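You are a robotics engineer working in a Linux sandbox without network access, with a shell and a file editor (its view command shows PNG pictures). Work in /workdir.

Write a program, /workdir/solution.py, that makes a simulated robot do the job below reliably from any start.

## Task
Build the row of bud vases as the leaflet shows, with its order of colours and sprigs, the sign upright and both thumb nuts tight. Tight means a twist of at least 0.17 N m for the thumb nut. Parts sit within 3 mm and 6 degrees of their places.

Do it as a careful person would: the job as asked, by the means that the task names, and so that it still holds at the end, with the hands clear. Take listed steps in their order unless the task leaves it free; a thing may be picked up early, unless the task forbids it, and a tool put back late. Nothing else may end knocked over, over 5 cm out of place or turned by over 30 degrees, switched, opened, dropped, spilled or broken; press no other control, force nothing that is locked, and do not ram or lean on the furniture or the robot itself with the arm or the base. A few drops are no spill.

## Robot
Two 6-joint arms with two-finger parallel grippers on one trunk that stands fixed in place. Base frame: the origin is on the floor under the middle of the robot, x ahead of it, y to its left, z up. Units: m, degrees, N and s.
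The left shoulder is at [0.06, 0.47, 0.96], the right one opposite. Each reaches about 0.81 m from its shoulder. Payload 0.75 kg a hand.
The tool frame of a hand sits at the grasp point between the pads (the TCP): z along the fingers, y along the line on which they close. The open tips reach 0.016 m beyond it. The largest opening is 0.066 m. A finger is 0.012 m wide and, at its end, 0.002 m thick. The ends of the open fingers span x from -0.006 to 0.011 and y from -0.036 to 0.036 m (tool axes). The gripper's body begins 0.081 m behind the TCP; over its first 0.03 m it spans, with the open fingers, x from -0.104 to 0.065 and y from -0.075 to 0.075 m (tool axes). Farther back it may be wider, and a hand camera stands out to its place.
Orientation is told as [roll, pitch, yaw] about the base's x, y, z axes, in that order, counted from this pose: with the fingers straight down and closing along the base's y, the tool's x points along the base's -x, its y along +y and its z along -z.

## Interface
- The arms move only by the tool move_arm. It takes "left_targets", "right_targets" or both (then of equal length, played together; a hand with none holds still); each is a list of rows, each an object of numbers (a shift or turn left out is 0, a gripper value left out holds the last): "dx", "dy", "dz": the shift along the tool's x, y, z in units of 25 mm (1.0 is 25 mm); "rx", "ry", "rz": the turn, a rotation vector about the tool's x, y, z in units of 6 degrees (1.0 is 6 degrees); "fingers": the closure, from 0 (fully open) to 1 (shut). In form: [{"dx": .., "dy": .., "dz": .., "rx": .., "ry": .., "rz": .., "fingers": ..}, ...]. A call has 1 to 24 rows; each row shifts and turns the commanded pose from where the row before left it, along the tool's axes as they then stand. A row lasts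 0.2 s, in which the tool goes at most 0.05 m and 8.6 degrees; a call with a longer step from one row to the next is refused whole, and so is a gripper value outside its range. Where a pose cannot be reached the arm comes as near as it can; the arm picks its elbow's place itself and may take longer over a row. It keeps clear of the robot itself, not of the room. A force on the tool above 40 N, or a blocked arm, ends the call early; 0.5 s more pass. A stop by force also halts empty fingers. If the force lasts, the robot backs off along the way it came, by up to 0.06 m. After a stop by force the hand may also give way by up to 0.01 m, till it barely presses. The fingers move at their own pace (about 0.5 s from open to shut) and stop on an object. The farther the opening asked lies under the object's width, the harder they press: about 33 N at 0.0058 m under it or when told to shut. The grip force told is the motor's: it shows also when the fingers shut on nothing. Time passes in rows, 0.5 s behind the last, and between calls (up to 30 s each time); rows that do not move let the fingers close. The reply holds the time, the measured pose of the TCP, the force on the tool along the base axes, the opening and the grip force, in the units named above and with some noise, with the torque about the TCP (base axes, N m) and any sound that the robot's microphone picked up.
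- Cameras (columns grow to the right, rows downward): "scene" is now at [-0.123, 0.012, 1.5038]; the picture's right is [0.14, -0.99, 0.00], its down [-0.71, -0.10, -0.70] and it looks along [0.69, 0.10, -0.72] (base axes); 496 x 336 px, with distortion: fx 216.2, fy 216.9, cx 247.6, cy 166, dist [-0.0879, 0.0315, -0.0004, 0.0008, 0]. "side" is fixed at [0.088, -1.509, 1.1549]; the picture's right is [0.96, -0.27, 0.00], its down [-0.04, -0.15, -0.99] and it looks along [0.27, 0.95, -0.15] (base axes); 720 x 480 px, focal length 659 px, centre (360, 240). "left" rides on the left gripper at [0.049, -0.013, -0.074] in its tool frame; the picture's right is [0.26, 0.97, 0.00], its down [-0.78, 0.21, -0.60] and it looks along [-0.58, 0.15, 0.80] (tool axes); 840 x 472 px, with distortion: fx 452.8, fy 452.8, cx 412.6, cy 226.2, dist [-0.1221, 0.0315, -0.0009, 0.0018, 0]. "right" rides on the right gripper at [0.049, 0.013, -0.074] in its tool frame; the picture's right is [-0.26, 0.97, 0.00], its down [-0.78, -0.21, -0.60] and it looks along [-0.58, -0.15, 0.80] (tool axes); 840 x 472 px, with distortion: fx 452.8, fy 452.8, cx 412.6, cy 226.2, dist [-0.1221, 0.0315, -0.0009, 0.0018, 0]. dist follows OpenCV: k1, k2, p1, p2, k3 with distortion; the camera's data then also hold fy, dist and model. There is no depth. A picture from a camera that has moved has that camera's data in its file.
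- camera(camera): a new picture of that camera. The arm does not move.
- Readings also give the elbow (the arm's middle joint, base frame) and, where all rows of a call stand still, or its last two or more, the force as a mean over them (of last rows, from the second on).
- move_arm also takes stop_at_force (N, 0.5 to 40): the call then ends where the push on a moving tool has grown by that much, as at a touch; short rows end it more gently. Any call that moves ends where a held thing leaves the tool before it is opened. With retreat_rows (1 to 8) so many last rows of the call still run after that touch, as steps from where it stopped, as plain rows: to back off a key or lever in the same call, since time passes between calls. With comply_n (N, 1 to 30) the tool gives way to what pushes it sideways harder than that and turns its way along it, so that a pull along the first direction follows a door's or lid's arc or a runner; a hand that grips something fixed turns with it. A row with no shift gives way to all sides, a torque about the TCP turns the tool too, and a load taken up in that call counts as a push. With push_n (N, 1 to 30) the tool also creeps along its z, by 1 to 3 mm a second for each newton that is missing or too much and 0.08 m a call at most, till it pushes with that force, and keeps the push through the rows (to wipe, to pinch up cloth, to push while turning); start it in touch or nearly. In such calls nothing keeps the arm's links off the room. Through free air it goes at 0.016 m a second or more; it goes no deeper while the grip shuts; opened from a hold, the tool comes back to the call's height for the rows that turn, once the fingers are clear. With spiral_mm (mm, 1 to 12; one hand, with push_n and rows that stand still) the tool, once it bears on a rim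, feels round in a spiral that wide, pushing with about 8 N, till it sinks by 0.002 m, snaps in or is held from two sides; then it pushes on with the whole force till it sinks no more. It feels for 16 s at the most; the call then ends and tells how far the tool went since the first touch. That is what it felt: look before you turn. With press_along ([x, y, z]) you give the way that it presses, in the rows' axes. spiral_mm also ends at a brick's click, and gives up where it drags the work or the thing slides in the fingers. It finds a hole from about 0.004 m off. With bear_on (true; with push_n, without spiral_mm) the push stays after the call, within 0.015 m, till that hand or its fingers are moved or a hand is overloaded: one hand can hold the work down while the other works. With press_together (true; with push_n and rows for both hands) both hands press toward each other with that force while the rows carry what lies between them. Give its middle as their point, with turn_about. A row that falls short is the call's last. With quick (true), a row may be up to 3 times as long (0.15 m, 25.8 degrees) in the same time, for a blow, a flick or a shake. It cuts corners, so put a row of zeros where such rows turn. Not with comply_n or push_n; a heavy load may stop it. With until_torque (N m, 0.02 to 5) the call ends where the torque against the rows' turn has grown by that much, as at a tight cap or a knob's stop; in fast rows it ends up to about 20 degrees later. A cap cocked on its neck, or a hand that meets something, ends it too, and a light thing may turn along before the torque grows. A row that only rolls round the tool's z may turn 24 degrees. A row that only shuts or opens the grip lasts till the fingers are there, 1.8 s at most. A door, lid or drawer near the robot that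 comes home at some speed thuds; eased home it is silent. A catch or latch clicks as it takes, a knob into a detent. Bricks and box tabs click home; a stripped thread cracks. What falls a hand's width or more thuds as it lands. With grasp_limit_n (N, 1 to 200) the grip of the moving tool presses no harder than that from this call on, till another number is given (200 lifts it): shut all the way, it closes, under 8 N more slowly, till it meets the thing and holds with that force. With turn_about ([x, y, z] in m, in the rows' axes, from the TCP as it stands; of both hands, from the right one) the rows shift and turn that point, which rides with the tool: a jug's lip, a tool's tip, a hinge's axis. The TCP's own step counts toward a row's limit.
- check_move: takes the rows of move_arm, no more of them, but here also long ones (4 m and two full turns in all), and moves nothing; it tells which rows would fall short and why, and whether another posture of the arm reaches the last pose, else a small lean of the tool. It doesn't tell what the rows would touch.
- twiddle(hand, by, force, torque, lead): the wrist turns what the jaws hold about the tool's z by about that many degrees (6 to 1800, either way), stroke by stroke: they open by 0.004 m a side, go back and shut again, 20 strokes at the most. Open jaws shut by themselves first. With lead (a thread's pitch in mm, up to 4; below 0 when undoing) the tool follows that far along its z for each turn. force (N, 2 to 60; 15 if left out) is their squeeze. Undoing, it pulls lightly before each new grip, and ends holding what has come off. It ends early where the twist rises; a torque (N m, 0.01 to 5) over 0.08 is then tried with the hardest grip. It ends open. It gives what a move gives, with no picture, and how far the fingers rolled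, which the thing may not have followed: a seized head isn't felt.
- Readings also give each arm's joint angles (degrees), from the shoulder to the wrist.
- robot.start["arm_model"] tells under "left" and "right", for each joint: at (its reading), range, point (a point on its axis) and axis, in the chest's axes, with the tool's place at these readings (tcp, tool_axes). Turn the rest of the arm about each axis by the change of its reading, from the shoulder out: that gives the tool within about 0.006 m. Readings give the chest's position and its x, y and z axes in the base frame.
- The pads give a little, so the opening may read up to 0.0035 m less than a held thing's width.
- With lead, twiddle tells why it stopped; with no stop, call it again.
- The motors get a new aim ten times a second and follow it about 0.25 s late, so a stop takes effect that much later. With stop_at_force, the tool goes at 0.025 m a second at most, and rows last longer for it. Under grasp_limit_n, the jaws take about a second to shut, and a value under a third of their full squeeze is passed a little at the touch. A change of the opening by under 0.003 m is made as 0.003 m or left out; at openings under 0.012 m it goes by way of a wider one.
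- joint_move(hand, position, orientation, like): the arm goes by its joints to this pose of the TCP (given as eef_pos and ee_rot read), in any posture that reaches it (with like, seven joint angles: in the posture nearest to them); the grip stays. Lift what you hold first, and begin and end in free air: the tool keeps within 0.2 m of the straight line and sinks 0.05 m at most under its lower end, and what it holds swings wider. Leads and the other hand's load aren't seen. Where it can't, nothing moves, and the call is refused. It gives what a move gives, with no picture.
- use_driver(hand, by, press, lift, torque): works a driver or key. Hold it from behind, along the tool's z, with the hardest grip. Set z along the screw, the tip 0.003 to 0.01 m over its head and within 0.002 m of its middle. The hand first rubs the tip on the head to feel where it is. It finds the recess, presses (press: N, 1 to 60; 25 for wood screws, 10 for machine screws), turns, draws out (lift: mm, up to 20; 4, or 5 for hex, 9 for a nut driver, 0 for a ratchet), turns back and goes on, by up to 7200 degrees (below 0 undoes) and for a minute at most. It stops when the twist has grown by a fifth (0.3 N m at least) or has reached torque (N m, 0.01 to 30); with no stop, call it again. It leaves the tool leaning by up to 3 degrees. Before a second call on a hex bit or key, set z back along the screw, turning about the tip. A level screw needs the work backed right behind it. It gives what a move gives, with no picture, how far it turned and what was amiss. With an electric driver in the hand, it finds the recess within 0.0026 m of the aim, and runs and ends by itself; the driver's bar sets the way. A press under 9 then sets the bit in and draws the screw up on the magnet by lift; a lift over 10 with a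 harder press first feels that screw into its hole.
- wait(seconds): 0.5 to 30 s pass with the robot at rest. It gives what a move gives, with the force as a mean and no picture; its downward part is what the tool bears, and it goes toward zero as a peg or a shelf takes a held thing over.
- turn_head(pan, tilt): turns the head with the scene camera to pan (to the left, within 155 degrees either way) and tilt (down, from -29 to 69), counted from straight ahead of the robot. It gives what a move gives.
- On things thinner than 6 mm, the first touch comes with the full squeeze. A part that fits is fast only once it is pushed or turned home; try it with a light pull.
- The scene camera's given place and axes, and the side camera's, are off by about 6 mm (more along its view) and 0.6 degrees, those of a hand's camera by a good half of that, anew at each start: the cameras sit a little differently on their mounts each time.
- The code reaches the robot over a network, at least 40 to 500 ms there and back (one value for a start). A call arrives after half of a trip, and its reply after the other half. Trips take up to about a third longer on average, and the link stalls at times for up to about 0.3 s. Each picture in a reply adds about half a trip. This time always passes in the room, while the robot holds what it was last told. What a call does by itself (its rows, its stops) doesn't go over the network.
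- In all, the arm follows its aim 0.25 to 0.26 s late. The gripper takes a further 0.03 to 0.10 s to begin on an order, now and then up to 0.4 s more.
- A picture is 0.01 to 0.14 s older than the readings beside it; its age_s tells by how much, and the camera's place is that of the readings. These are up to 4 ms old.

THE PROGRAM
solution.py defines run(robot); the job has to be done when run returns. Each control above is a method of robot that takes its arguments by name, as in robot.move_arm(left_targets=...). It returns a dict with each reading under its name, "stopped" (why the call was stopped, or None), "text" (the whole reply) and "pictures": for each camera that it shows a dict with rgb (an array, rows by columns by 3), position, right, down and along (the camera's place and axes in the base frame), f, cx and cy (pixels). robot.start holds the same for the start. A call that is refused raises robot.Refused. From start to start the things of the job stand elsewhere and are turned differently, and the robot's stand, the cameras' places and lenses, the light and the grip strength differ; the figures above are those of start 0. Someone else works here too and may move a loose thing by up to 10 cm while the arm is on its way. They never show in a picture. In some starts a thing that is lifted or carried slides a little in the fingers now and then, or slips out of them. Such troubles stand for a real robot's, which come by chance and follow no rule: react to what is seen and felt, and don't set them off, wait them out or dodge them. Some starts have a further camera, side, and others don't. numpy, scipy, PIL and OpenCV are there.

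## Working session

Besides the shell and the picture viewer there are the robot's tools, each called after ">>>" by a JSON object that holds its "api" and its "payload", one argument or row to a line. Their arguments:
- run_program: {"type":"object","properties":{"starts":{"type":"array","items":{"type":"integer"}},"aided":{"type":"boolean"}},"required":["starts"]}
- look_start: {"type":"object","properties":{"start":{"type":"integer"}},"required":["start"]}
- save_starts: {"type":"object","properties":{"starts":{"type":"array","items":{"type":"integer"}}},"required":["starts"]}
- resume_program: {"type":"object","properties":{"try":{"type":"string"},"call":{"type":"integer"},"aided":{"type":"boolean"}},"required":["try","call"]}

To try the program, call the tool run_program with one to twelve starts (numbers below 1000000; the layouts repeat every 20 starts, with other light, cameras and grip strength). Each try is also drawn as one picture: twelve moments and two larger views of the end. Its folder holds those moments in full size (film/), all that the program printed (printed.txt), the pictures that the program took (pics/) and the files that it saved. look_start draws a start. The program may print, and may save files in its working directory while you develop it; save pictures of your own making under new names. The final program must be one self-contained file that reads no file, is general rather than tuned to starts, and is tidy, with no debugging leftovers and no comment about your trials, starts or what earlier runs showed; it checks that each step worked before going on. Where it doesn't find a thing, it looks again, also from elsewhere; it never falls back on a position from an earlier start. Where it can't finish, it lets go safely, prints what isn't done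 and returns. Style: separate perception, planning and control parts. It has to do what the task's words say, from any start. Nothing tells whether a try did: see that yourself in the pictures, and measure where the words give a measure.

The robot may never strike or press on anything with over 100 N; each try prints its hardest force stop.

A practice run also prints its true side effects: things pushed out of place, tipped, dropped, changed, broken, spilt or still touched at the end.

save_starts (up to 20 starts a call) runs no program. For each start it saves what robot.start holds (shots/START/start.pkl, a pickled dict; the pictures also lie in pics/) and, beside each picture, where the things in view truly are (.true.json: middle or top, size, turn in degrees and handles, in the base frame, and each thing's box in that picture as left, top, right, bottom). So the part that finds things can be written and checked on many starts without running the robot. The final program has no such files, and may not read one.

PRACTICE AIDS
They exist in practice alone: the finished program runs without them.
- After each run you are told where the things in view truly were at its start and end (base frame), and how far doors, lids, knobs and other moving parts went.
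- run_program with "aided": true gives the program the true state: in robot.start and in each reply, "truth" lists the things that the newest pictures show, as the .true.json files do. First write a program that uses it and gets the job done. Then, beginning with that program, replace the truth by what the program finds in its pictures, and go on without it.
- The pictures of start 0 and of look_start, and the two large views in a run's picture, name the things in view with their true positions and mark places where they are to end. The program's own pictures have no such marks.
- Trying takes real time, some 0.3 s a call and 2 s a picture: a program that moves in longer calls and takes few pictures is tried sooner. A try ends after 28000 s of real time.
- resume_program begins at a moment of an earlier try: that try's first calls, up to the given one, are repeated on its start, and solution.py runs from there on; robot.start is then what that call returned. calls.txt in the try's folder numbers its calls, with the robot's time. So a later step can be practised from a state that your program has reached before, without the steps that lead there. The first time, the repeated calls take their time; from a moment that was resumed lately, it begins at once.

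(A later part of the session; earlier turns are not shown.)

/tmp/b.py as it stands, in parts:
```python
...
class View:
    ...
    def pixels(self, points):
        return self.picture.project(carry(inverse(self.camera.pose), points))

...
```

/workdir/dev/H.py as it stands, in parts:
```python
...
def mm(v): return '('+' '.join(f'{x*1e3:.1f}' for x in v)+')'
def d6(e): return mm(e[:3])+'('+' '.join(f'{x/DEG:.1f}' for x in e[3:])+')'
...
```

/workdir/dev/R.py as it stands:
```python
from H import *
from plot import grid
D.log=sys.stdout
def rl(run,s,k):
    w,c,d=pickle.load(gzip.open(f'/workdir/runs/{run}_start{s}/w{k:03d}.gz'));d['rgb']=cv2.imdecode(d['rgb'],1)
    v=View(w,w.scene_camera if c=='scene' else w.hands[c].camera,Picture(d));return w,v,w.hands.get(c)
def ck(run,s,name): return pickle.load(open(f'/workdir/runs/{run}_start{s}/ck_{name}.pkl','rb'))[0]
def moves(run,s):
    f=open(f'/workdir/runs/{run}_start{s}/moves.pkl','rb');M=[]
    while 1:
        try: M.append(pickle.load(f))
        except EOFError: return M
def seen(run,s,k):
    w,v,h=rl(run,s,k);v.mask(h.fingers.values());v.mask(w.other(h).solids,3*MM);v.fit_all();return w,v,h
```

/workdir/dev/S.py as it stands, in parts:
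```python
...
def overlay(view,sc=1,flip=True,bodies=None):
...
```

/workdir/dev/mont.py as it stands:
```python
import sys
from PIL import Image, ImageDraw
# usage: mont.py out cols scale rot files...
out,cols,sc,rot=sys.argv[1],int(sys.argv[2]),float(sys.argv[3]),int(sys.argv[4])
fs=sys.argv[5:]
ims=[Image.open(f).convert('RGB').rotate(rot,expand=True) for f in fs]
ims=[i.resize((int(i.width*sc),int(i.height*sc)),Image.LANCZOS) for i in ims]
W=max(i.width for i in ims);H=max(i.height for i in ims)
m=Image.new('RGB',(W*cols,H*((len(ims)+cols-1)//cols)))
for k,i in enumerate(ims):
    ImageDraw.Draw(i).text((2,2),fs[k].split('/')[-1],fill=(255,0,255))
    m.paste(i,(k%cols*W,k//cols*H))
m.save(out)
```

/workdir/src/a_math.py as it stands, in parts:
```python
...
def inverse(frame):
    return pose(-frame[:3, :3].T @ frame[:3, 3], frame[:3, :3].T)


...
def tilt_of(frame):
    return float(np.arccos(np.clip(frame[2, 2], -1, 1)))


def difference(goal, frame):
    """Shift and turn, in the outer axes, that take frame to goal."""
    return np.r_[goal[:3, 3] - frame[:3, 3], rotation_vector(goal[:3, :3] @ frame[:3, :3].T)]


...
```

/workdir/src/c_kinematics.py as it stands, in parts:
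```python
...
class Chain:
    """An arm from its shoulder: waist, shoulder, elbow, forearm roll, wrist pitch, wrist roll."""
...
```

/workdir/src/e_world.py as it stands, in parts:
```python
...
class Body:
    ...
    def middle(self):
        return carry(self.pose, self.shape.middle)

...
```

View /workdir/dev/m.png

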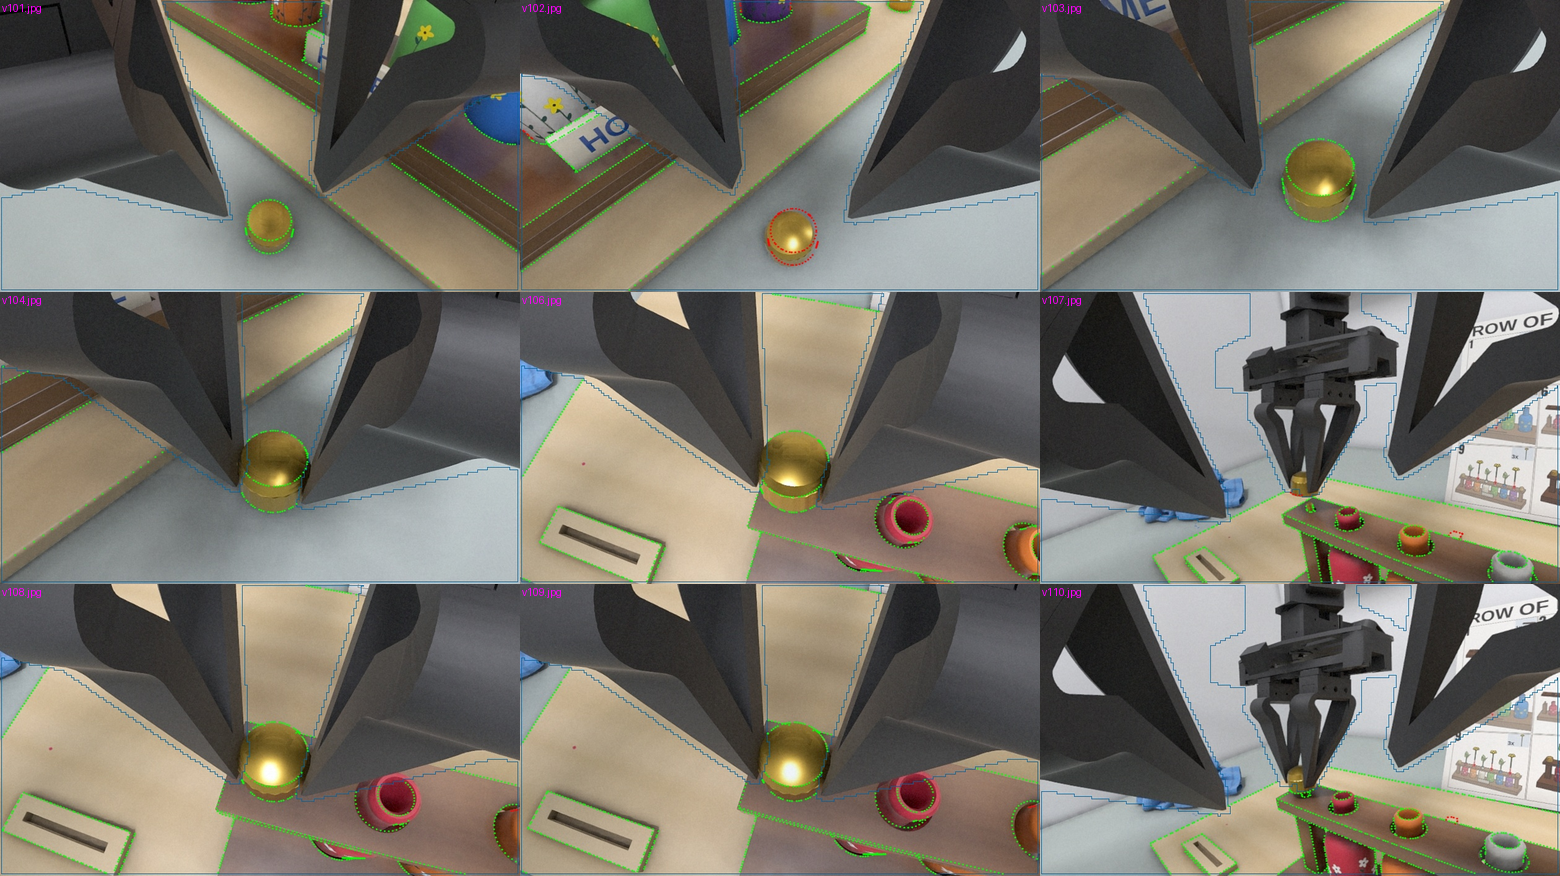

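```bash
cd /workdir/dev && cat > v4.py <<'E'
from R import *
for k in (100,101,102,103,104,105,107,108):
    w,v,h=rl('030',120,k);n=w.nuts[0]
    print(k,d6(difference(inverse(w.tray.pose)@n.pose,np.eye(4))),round(tilt_of(n.pose)/DEG,1),mm(w.tray.position))
ims=[]
for k in (102,103,107,110):
    w,v,h=seen('030',120,k);c=v.pixels(w.nuts[0].middle[None])[0];im=overlay(v,4,False);x,y=(c*4).astype(int)
    ims.append(np.pad(im,((200,200),(200,200),(0,0)))[y:y+400,x:x+400][::-1,::-1])
cv2.imwrite('m.png',np.hstack(ims))
E
python3 v4.py; cd ..; for s in 122 129; do grep -B16 -A8 "not taken" runs/030_start$s/log.txt | grep -v "^  v.* . $" | cut -c1-130; echo; done
```

```text
100 (-204.0 -22.1 -8.2)(-0.1 0.4 44.9) 0.4 (535.5 23.1 746.3)
101 (-203.7 -21.8 -6.0)(0.0 0.0 45.0) 0.0 (535.5 23.2 746.3)
102 (-203.9 -23.1 -6.2)(0.1 -0.1 45.0) 0.1 (535.5 23.2 746.3)
103 (-203.4 -21.4 -6.3)(-1.1 0.0 45.0) 1.0 (535.4 23.2 746.3)
104 (-203.2 -20.6 -6.5)(-1.2 -0.1 45.0) 1.1 (535.4 23.3 746.3)
105 (-204.5 -18.2 11.8)(-13.3 -2.0 44.7) 13.1 (535.4 23.3 746.3)
107 (-67.9 180.2 118.7)(0.5 0.2 105.8) 0.5 (535.4 23.3 746.5)
108 (-69.5 177.5 109.4)(-0.6 0.4 105.6) 0.6 (535.4 23.3 746.4)
   at (4.4 0.1)
   hold 0.0224 (0.3 -0.1 0.6)(0.1 0.8 0.4) nut:89,74,32 post:9,28,50
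   in (0.6 0.5)
   on stud (0.2 0.5)
   stroke (6.0 0.6) (2.5 -0.7 19.4) 0.023 rail (11.5 -0.2 88.8)(-0.0 0.1 -0.2)
#455 move_arm stopped in row 18 (right hand): the torque grew by the amount asked; the commanded pose is now the measured one {}
   stroke (6.0 0.6) (1.1 -1.0 18.8) 0.0226 rail (11.5 0.4 88.8)(-0.0 0.1 -0.2)
#461 move_arm stopped in row 19 (right hand): the torque grew by the amount asked; the commanded pose is now the measured one {}
   stroke (5.8 0.4) (-0.1 0.1 20.3) 0.0219 rail (11.4 -0.0 88.8)(-0.0 0.1 -0.2)
   gap (5.4 0.4)
SETBACK start the right nut the nut has not taken the thread 479
== x479 call 479 t 1033.8
   stroke (5.0 0.5) (0.1 0.1 16.9) 0.0228 rail (11.9 -0.5 88.8)(-0.0 0.1 0.1)
   stroke (4.2 0.5) (1.1 0.4 19.6) 0.023 rail (11.8 -0.7 88.8)(-0.0 0.1 0.1)
   stroke (3.4 0.5) (-0.2 0.6 19.2) 0.0221 rail (11.8 -0.3 88.8)(-0.0 0.1 0.1)

   at (4.4 0.5)
   hold 0.0226 (1.1 -0.1 0.5)(0.4 0.6 -0.1) nut:86,75,50 post:10,51,50
   in (0.3 0.8)
   on stud (0.5 0.7)
   stroke (6.1 0.4) (0.6 0.1 19.5) 0.0229 rail (11.5 -0.6 88.8)(-0.0 0.0 -0.2)
#448 move_arm stopped in row 18 (right hand): the torque grew by the amount asked; the commanded pose is now the measured one {}
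   stroke (5.9 0.3) (0.5 0.0 19.2) 0.0223 rail (11.1 -0.4 88.8)(-0.0 0.0 -0.2)
#457 move_arm stopped in row 18 (right hand): the torque grew by the amount asked; the commanded pose is now the measured one {}
   stroke (5.8 0.3) (0.3 0.7 19.8) 0.0225 rail (11.2 -0.2 88.8)(-0.0 0.1 -0.2)
   gap (5.3 0.4)
SETBACK start the right nut the nut has not taken the thread 472
== x472 call 472 t 999.4
   stroke (5.0 0.4) (-0.2 -0.4 17.2) 0.0223 rail (12.2 0.2 88.8)(-0.0 0.1 0.2)
   stroke (4.2 0.4) (-0.7 -0.4 18.2) 0.0228 rail (11.9 -0.2 88.8)(-0.0 0.1 0.1)
   stroke (3.4 0.4) (0.6 0.0 19.9) 0.0231 rail (11.9 -0.2 88.8)(-0.0 0.1 0.1)
```

View /workdir/dev/m.png

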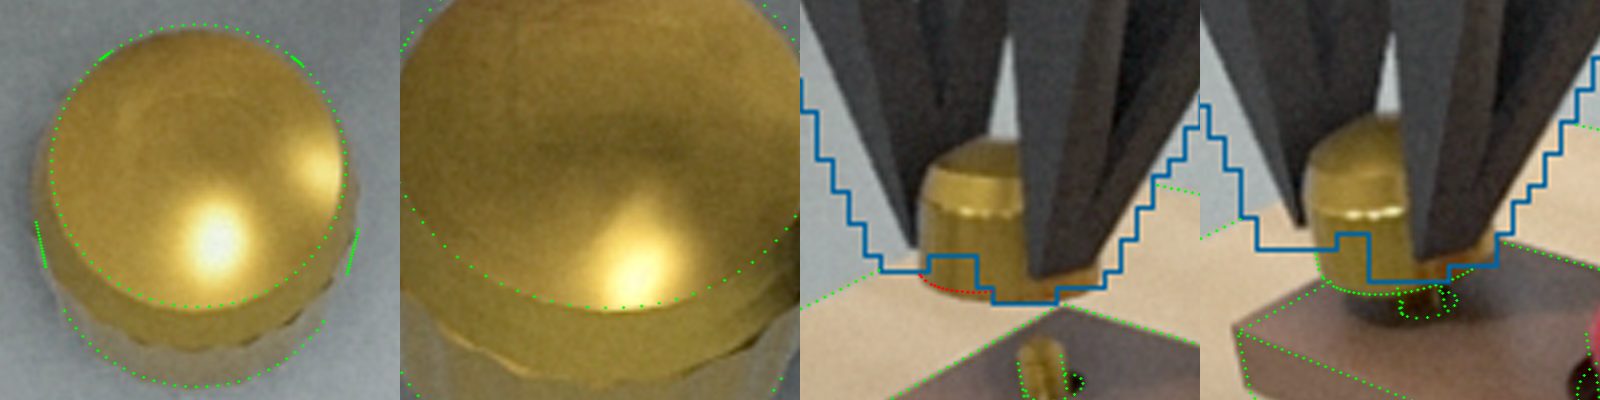

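```bash
cd /workdir && cat dev/tw.py; python3 dev/tw.py 030 122 right 447 470; for s in 121 122 123 124 125 127 128 129 130; do echo -n "$s: "; sed -n '/== s11/,/== s9/p' runs/030_start$s/log.txt | grep -c "torque grew"; done
```

```text
import re,sys,json
run,s,side,a,b=sys.argv[1:];out=[]
for l in open(f'/workdir/runs/{run}_start{s}/text.txt'):
    n=int(l.split()[0])
    if int(a)<=n<=int(b) and 'move_arm' in l[:16]:
        g=lambda k:json.loads(re.search(side+'_'+k+r': (\[.*?\]|[-\d.]+)',l)[1])
        print(n,'roll',-g('joint angles')[6],'T',g('wrist_torque'),'F',g('force'),'w',g('grip_width'),g('grasp_force'),'STOP' if 'stopped' in l else '')
448 roll 164.4 T [0.07, -0.02, 0.08] F [8.3, 3.3, -0.6] w 0.0364 0.0 
449 roll 164.3 T [-0.04, 0.02, 0.13] F [11.8, 7.7, -1.5] w 0.0364 0.0 
450 roll 164.0 T [0.06, -0.03, 0.13] F [-9.3, -8.6, -0.4] w 0.0364 0.1 
451 roll 164.0 T [-0.1, 0.02, 0.0] F [6.0, 4.7, -2.1] w 0.0364 0.0 
452 roll 164.1 T [-0.05, 0.09, -0.11] F [12.0, 8.6, -1.1] w 0.0364 0.1 
453 roll 164.0 T [0.1, -0.04, 0.05] F [-1.8, -2.2, -1.1] w 0.0364 0.0 
454 roll 164.0 T [-0.04, 0.09, 0.06] F [2.1, -0.2, 0.3] w 0.023 33.2 
455 roll 84.5 T [0.06, -0.18, -0.14] F [-2.8, -2.1, -0.2] w 0.023 32.5 STOP
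456 roll 84.8 T [-0.03, 0.1, 0.05] F [2.2, 0.9, 1.3] w 0.036 0.1 
457 roll 164.4 T [-0.1, 0.09, -0.09] F [4.9, 3.1, 0.1] w 0.036 0.1 
459 roll 165.4 T [-0.03, -0.05, -0.08] F [-8.6, -5.7, -0.1] w 0.036 0.0 
460 roll 165.4 T [-0.07, 0.1, 0.02] F [6.9, 4.1, 1.2] w 0.0226 32.4 
461 roll 82.7 T [0.02, -0.18, -0.11] F [-3.9, -2.3, 0.2] w 0.0224 32.7 STOP
462 roll 82.7 T [0.01, 0.12, 0.01] F [2.4, 2.4, -0.2] w 0.0355 0.0 
463 roll 164.5 T [-0.01, 0.04, -0.11] F [-0.2, -0.3, 0.4] w 0.0355 0.0 
465 roll 165.1 T [0.08, 0.03, -0.11] F [-2.5, -0.6, 2.3] w 0.0355 0.2 
466 roll 165.1 T [0.0, -0.14, -0.06] F [10.8, 8.2, -2.3] w 0.0355 0.1 
467 roll 165.1 T [-0.03, -0.01, 0.14] F [8.6, 6.0, -2.8] w 0.0355 0.2 
468 roll 165.0 T [-0.08, 0.0, 0.12] F [-6.9, -4.7, 1.6] w 0.0355 0.0 
469 roll 164.9 T [0.12, -0.07, 0.1] F [-5.1, -4.9, -2.1] w 0.0355 0.1 
470 roll 164.9 T [0.0, -0.12, -0.07] F [-5.9, -4.4, -1.6] w 0.0355 0.1 
121: 0
122: 2
123: 0
124: 0
125: 0
127: 0
128: 0
129: 2
130: 0
```

```bash
cd /workdir && f(){ sed -n '/== s9/,/== s7/p' runs/030_start$1/log.txt | grep -E "stroke|twists|gap|SETB|^#|exam|LOST" | sed -E 's/ +stroke \(([-0-9.]+) [-0-9.]+\).*/s\1/; s/ +twists ([0-9.]+) (.)[a-z]+ ([-0-9.]+) .*/[\1\2 \3]/; s/^#([0-9]+).*row ([0-9]+).*/#\1r\2/; s/SETBACK tighten the [a-z]+ nut/SB/' | cut -c1-60 | tr '\n' ' '; echo; }; for s in 122 128 129 125; do echo "== $s"; f $s; done
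```

```text
== 122
s2.4 s1.6 #537r24 s1.1 [0.26F 0.26] s1.2 [0.26F 0.28] s1.1 #565r7 [0.24T 0.46]    gap (0.9 0.7) SB something holds the left hand up 582 s3.6 s2.8 s1.9 s1.6 #620r4 s1.7 [0.26F 0.36] s1.3 [0.26F 0.35] s1.0 [0.24F 0.39] s0.9 [0.24F 0.28] s0.6 #655r3 [0.22T 0.43]    gap (0.7 0.2) 
== 128
s3.7 s3.0 s2.2 s1.2 #535r10 s1.1 [0.26F 0.27] s0.8 [0.26F 0.21] s1.0 [0.24F 0.43] s0.9 [0.24F 0.34] s1.0 [0.22F 0.29] s1.0 [0.22F 0.4] s0.9 [0.2F 0.45] s0.9 [0.2F 0.29] s1.0 #602r6 [0.18T 0.34]    gap (1.0 0.3) SB something holds the left hand up 619 s3.7 s2.8 s1.9 s1.2 #656r13 s0.5 [0.26F 0.28] s0.6 [0.26F 0.38] s1.1 [0.24F 0.24] s0.6 [0.24F 0.26] s0.6 [0.22F 0.46] s0.9 [0.22F 0.26] s0.7 [0.2F 0.22] s0.6 [0.2F 0.48] s1.1 [0.18F 0.26] s0.7 [0.18F 0.3]    gap (0.5 0.0) SB the nut is not tight, and is seen 0.5 mm above the rail 7 s0.7 #752r3 s0.5 [0.26F 0.27] s0.8 [0.26F 0.43] s0.9 [0.24F 0.22] s0.4 [0.24F 0.23] s0.5 [0.22F 0.41] s0.9 [0.22F 0.23] s0.6 [0.2F 0.29] s0.7 #813r7 [0.2T 0.33]    gap (0.6 0.3) 
== 129
s2.3 s1.6 s0.7 [0.26F 0.29] s0.4 [0.26F 0.33] s0.6 [0.24F 0.42] s0.6 [0.24F 0.23] s0.6 [0.22F 0.26] s0.5 [0.22F 0.46] s0.5 [0.2F 0.2] s0.4 [0.2F 0.22] s0.4 [0.18F 0.45] s0.5 [0.18F 0.23]    gap (0.7 0.4) SB the nut is not tight, and is seen 0.7 mm above the rail 6 s0.9 #614r3 s0.8 [0.26F 0.22] s0.6 [0.26F 0.42] s0.5 [0.24F 0.38] s0.7 [0.24F 0.24] s0.6 #653r3 [0.22T 0.44]    gap (0.7 0.4) SB something holds the left hand up 670 s3.6 s2.9 s2.0 s1.8 #718r8 s1.7 [0.26F 0.32] s1.8 [0.26F 0.29] s2.5 [0.24F 0.39] s2.9 [0.24F 0.28] s2.2 [0.22F 0.29] s2.2 [0.22F 0.36] s1.9 [0.2F 0.24] s1.7 #783r3 [0.2T 0.41]    gap (1.2 0.1) 
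== 125
s3.8 s3.2 s2.3 s1.4 #559r8 s1.0 [0.26F 0.42] s0.9 [0.26F 0.18] s1.0 #582r7 [0.24T 0.44]    gap (0.9 0.8) s3.5 s2.7 s1.9 s1.5 #628r10 s1.2 [0.26F 0.1] s0.9 [0.26F 0.31] s0.8 [0.24F 0.47] s0.8 [0.24F 0.14] s0.7 #667r3 [0.22T 0.55]    gap (1.0 0.1) 
```

```bash
cd /workdir/dev && cat > v5.py <<'E'
from R import *
run,s,a,b=sys.argv[1],int(sys.argv[2]),int(sys.argv[3]),int(sys.argv[4])
for m in moves(run,s):
    if a<=m['call']<=b:
        g=Chain(m['path'][-1]).tool;t=Chain(m['q']).tool
        print(m['call'],m['side'][0],'n',len(m['path']),'goal',mm(g[:3,3]),'miss',d6(difference(t,g)),'dq',np.round((m['q']-m['path'][-1])/DEG,1),'q',np.round(m['q']/DEG))
E
python3 v5.py 030 122 570 590; echo; python3 v5.py 030 128 608 620;  grep -B8 "something holds" ../runs/030_start12[13]/log.txt | cut -c22-150
```

```text
570 r n 6 goal (403.2 315.3 -44.4) miss (0.4 -0.5 -1.9)(-0.4 0.3 -0.0) dq [-0.   0.5 -0.5 -0.1  0.5  0. ] q [38. 35. 66.  0. 79. -1.]
574 r n 36 goal (257.9 -41.1 57.2) miss (-0.0 0.4 0.7)(0.2 -0.4 -0.4) dq [-0.1 -0.3  0.1  0.2 -0.2  0.3] q [ -9. -18. 117.   0.  81.  -9.]
576 l n 33 goal (408.9 -272.8 -40.4) miss (2.4 4.6 3.9)(0.3 -0.5 0.9) dq [ 0.4 -0.5  0.   0.5  0.2 -0.6] q [-33.  29.  74.   1.  76.  -1.]
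578 l n 6 goal (408.8 -273.1 -90.1) miss (2.8 5.3 1.9)(0.4 -0.4 0.6) dq [ 0.5 -0.3  0.1  0.6  0.1 -0.3] q [-33.  33.  79.   1.  69.  -0.]
581 l n 1 goal (407.0 -272.0 -90.4) miss (2.7 3.7 3.4)(-0.0 -0.3 0.6) dq [ 0.5 -0.4 -0.   0.2  0.1 -0.2] q [ -33.   32.   79.    0.   68. -163.]
582 l n 1 goal (407.0 -272.0 -90.4) miss (2.2 3.8 1.6)(0.1 -0.1 0.3) dq [ 0.5 -0.2  0.1  0.1  0.1  0.1] q [ -33.   32.   79.    0.   68. -162.]
583 l n 5 goal (409.1 -268.3 -38.7) miss (0.3 1.2 1.7)(0.2 0.0 -0.1) dq [ 0.1 -0.1 -0.2  0.1  0.4  0.1] q [ -33.   29.   75.    0.   76. -162.]
585 l n 47 goal (408.4 -273.5 -40.4) miss (3.3 1.7 1.9)(0.1 -0.4 0.4) dq [ 0.3  0.1 -0.5  0.3  0.2 -0.2] q [-34.  30.  74.   0.  76.  -0.]
587 l n 6 goal (408.8 -273.1 -90.1) miss (0.8 2.2 0.8)(0.2 -0.0 0.2) dq [ 0.2 -0.1 -0.   0.2  0.2 -0. ] q [-34.  33.  79.   0.  69.  -0.]

611 r n 36 goal (257.4 -40.6 59.1) miss (-0.5 1.3 1.2)(0.2 0.0 -0.5) dq [ 0.2 -0.1 -0.1  0.2  0.3  0.6] q [ -9. -18. 117.   0.  82.  -8.]
613 l n 34 goal (414.1 -274.4 -39.0) miss (-1.2 0.9 -1.4)(0.1 0.1 0.1) dq [-0.  -0.2  0.5  0.  -0.3 -0.1] q [-34.  31.  73.   0.  77.  -0.]
615 l n 5 goal (413.5 -274.6 -88.8) miss (-0.0 0.4 -0.2)(0.1 -0.0 -0.1) dq [ 0.  -0.   0.1  0.1 -0.   0.1] q [-34.  34.  77.   0.  69.  -0.]
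618 l n 1 goal (411.7 -272.9 -89.0) miss (3.5 -2.0 3.5)(-0.5 -0.8 0.1) dq [ 0.  -0.1 -0.5  0.  -0.3 -0.1] q [ -34.   33.   77.    0.   69. -164.]
619 l n 1 goal (411.7 -272.9 -89.0) miss (-2.2 1.7 -2.4)(0.2 0.5 -0.3) dq [ 0.   0.   0.5 -0.1  0.   0.4] q [ -34.   33.   78.   -0.   69. -164.]
620 l n 5 goal (410.0 -271.5 -41.4) miss (-0.4 0.1 -0.3)(0.1 0.1 0.0) dq [-0.   0.   0.1 -0.   0.  -0. ] q [ -34.   30.   74.   -0.   77. -164.]
log.txt-  v145 #613 r 
log.txt-   hold 0.0032 (0.1 -0.1 0.8)(0.1 -0.1 -0.4) sprig:54,81,60 vase:13,68,45
log.txt-  v146 #615 r 
log.txt-   hold 0.0032 (0.1 -0.1 0.9)(0.1 -0.1 -0.4) sprig:53,89,63 vase:1,89,50
log.txt-  v147 #619 r 
log.txt-   hold 0.0032 (0.0 -0.2 1.0)(0.1 -0.2 -0.4) sprig:55,86,85 vase:0,0,50
log.txt-  v148 #622 l 
log.txt-   hold 0.0032 (-0.5 -0.1 2.5)(0.1 1.1 -0.5) sprig:89,86,89 vase:53,74,67
log.txt:SETBACK place the money plant sprig something holds the right hand up 624

log.txt-  v176 #798 r 
log.txt-   hold 0.0033 (-1.0 0.0 -0.3)(-0.2 -0.1 -1.2) sprig:52,87,84 vase:4,66,52
log.txt-  v177 #800 r 
log.txt-   hold 0.0033 (-1.0 -0.0 -0.3)(-0.2 -0.1 -1.2) sprig:52,84,85 vase:15,70,57
log.txt-  v178 #804 r 
log.txt-   hold 0.0033 (-1.1 0.0 -0.2)(-0.2 -0.2 -0.9) sprig:52,88,75 vase:0,0,50
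log.txt-  v179 #807 l 
log.txt-   hold 0.0033 (-1.1 0.1 -0.1)(-0.2 0.8 -0.9) sprig:114,86,79 vase:49,73,68
log.txt:SETBACK place the flower sprig something holds the right hand up 809
```

```bash
cd /workdir; grep -B5 -A9 "left the tool;" runs/030_start126/log.txt | tail -15 | cut -c1-150; grep -B5 -A12 "left the tool;" runs/030_start131/log.txt | cut -c1-150; grep -E "examined|left the tool;" runs/030_start12[569]/log.txt | grep -v sign | cut -c14-120 | head -12
```

```text
  v72 #246 l 
  v73 #250 l 
   hold 0.0173 (-1.0 0.4 -0.1)(0.3 -0.4 -0.1) vase:105,86,79 base:0,0,50
  v74 #252 l 
   hold 0.0173 (-0.9 0.4 -0.2)(0.3 -0.5 -0.1) vase:108,84,78 base:0,0,50
#253 move_arm stopped in row 9 (left hand): the held thing left the tool; the commanded pose is now the measured one {'heard': 'thud'}
SETBACK place the blue vase stopped in row 9 (left hand): the held thing left the tool 253
== x253 call 253 t 488.9
  v75 #260 r 
  v76 #265 l 
  v77 #267 l 
  v78 #269 l 
  v79 #272 l 
  v80 #274 l 
examined blue vase (579.9 454.1 768.8)(-84.3 70.3 71.8) [(150, 0.74, 0.76), (145, 0.72, 0.85), (130, 0.79, 0.68)]
  v96 #339 r 
  v97 #341 r 
   hold 0.0224 (-0.8 -0.4 -0.0)(0.2 0.4 -0.1) nut:86,83,46 tray:50,88,50
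  v98 #343 r 
   hold 0.0224 (-0.8 -0.5 0.0)(0.1 0.5 -0.1) nut:84,84,42 tray:57,88,50
#344 move_arm stopped in row 10 (right hand): the held thing left the tool; the commanded pose is now the measured one {'heard': 'thud'}
SETBACK start the left nut stopped in row 10 (right hand): the held thing left the tool 344
== x344 call 344 t 888.8
  v99 #349 r 
  v100 #354 l 
  v101 #359 r 
  v102 #361 r 
  v103 #364 r 
  v104 #366 r 
examined nut (466.5 -366.1 759.6)(-98.2 44.7 98.2) [(74, 0.77, 0.84), (33, 0.75, 0.85), (62, 0.7, 0.9)]
SETBACK start the left nut there is no way to grip the nut 366
== x366 call 366 t 952.8
  v105 #368 r 
t125/log.txt:#120 move_arm stopped in row 5 (left hand): the held thing left the tool; the commanded pose i
t125/log.txt:examined red vase (573.7 288.3 746.4)(0.0 0.3 1.0) [(127, 0.79, 0.76), (128, 0.77, 0.93), (127
t125/log.txt:#168 move_arm stopped in row 5 (left hand): the held thing left the tool; the commanded pose i
t125/log.txt:examined orange vase (490.3 288.6 746.2)(0.1 0.2 1.0) [(127, 0.83, 0.88), (128, 0.79, 0.87), (
t126/log.txt:#129 move_arm stopped in row 4 (left hand): the held thing left the tool; the commanded pose i
t126/log.txt:examined red vase (580.7 284.7 747.5)(-0.1 0.3 0.3) [(142, 0.8, 0.76), (140, 0.8, 0.96), (141,
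t126/log.txt:#253 move_arm stopped in row 9 (left hand): the held thing left the tool; the commanded pose i
t126/log.txt:examined blue vase (579.9 454.1 768.8)(-84.3 70.3 71.8) [(150, 0.74, 0.76), (145, 0.72, 0.85),
t126/log.txt:examined blue vase (579.9 454.1 768.7)(-84.6 71.3 70.6) [(131, 0.8, 0.8), (152, 0.71, 0.86), (
t126/log.txt:examined blue vase (579.9 454.2 768.6)(-84.6 71.3 70.6) [(130, 0.81, 0.79), (144, 0.71, 0.86),
t126/log.txt:examined blue vase (579.8 454.2 768.5)(-84.6 71.4 70.5) [(131, 0.82, 0.8), (152, 0.69, 0.85), 
t126/log.txt:examined blue vase (579.9 454.4 768.4)(-84.6 71.2 70.7) [(131, 0.82, 0.8), (152, 0.71, 0.86), 
```

```bash
cd /workdir && python3 dev/mont.py dev/m.png 2 0.8 0 runs/030_start126/v077.jpg runs/030_start126/v079.jpg runs/030_start131/v101.jpg runs/030_start131/v102.jpg
```

```text
(no output)
```

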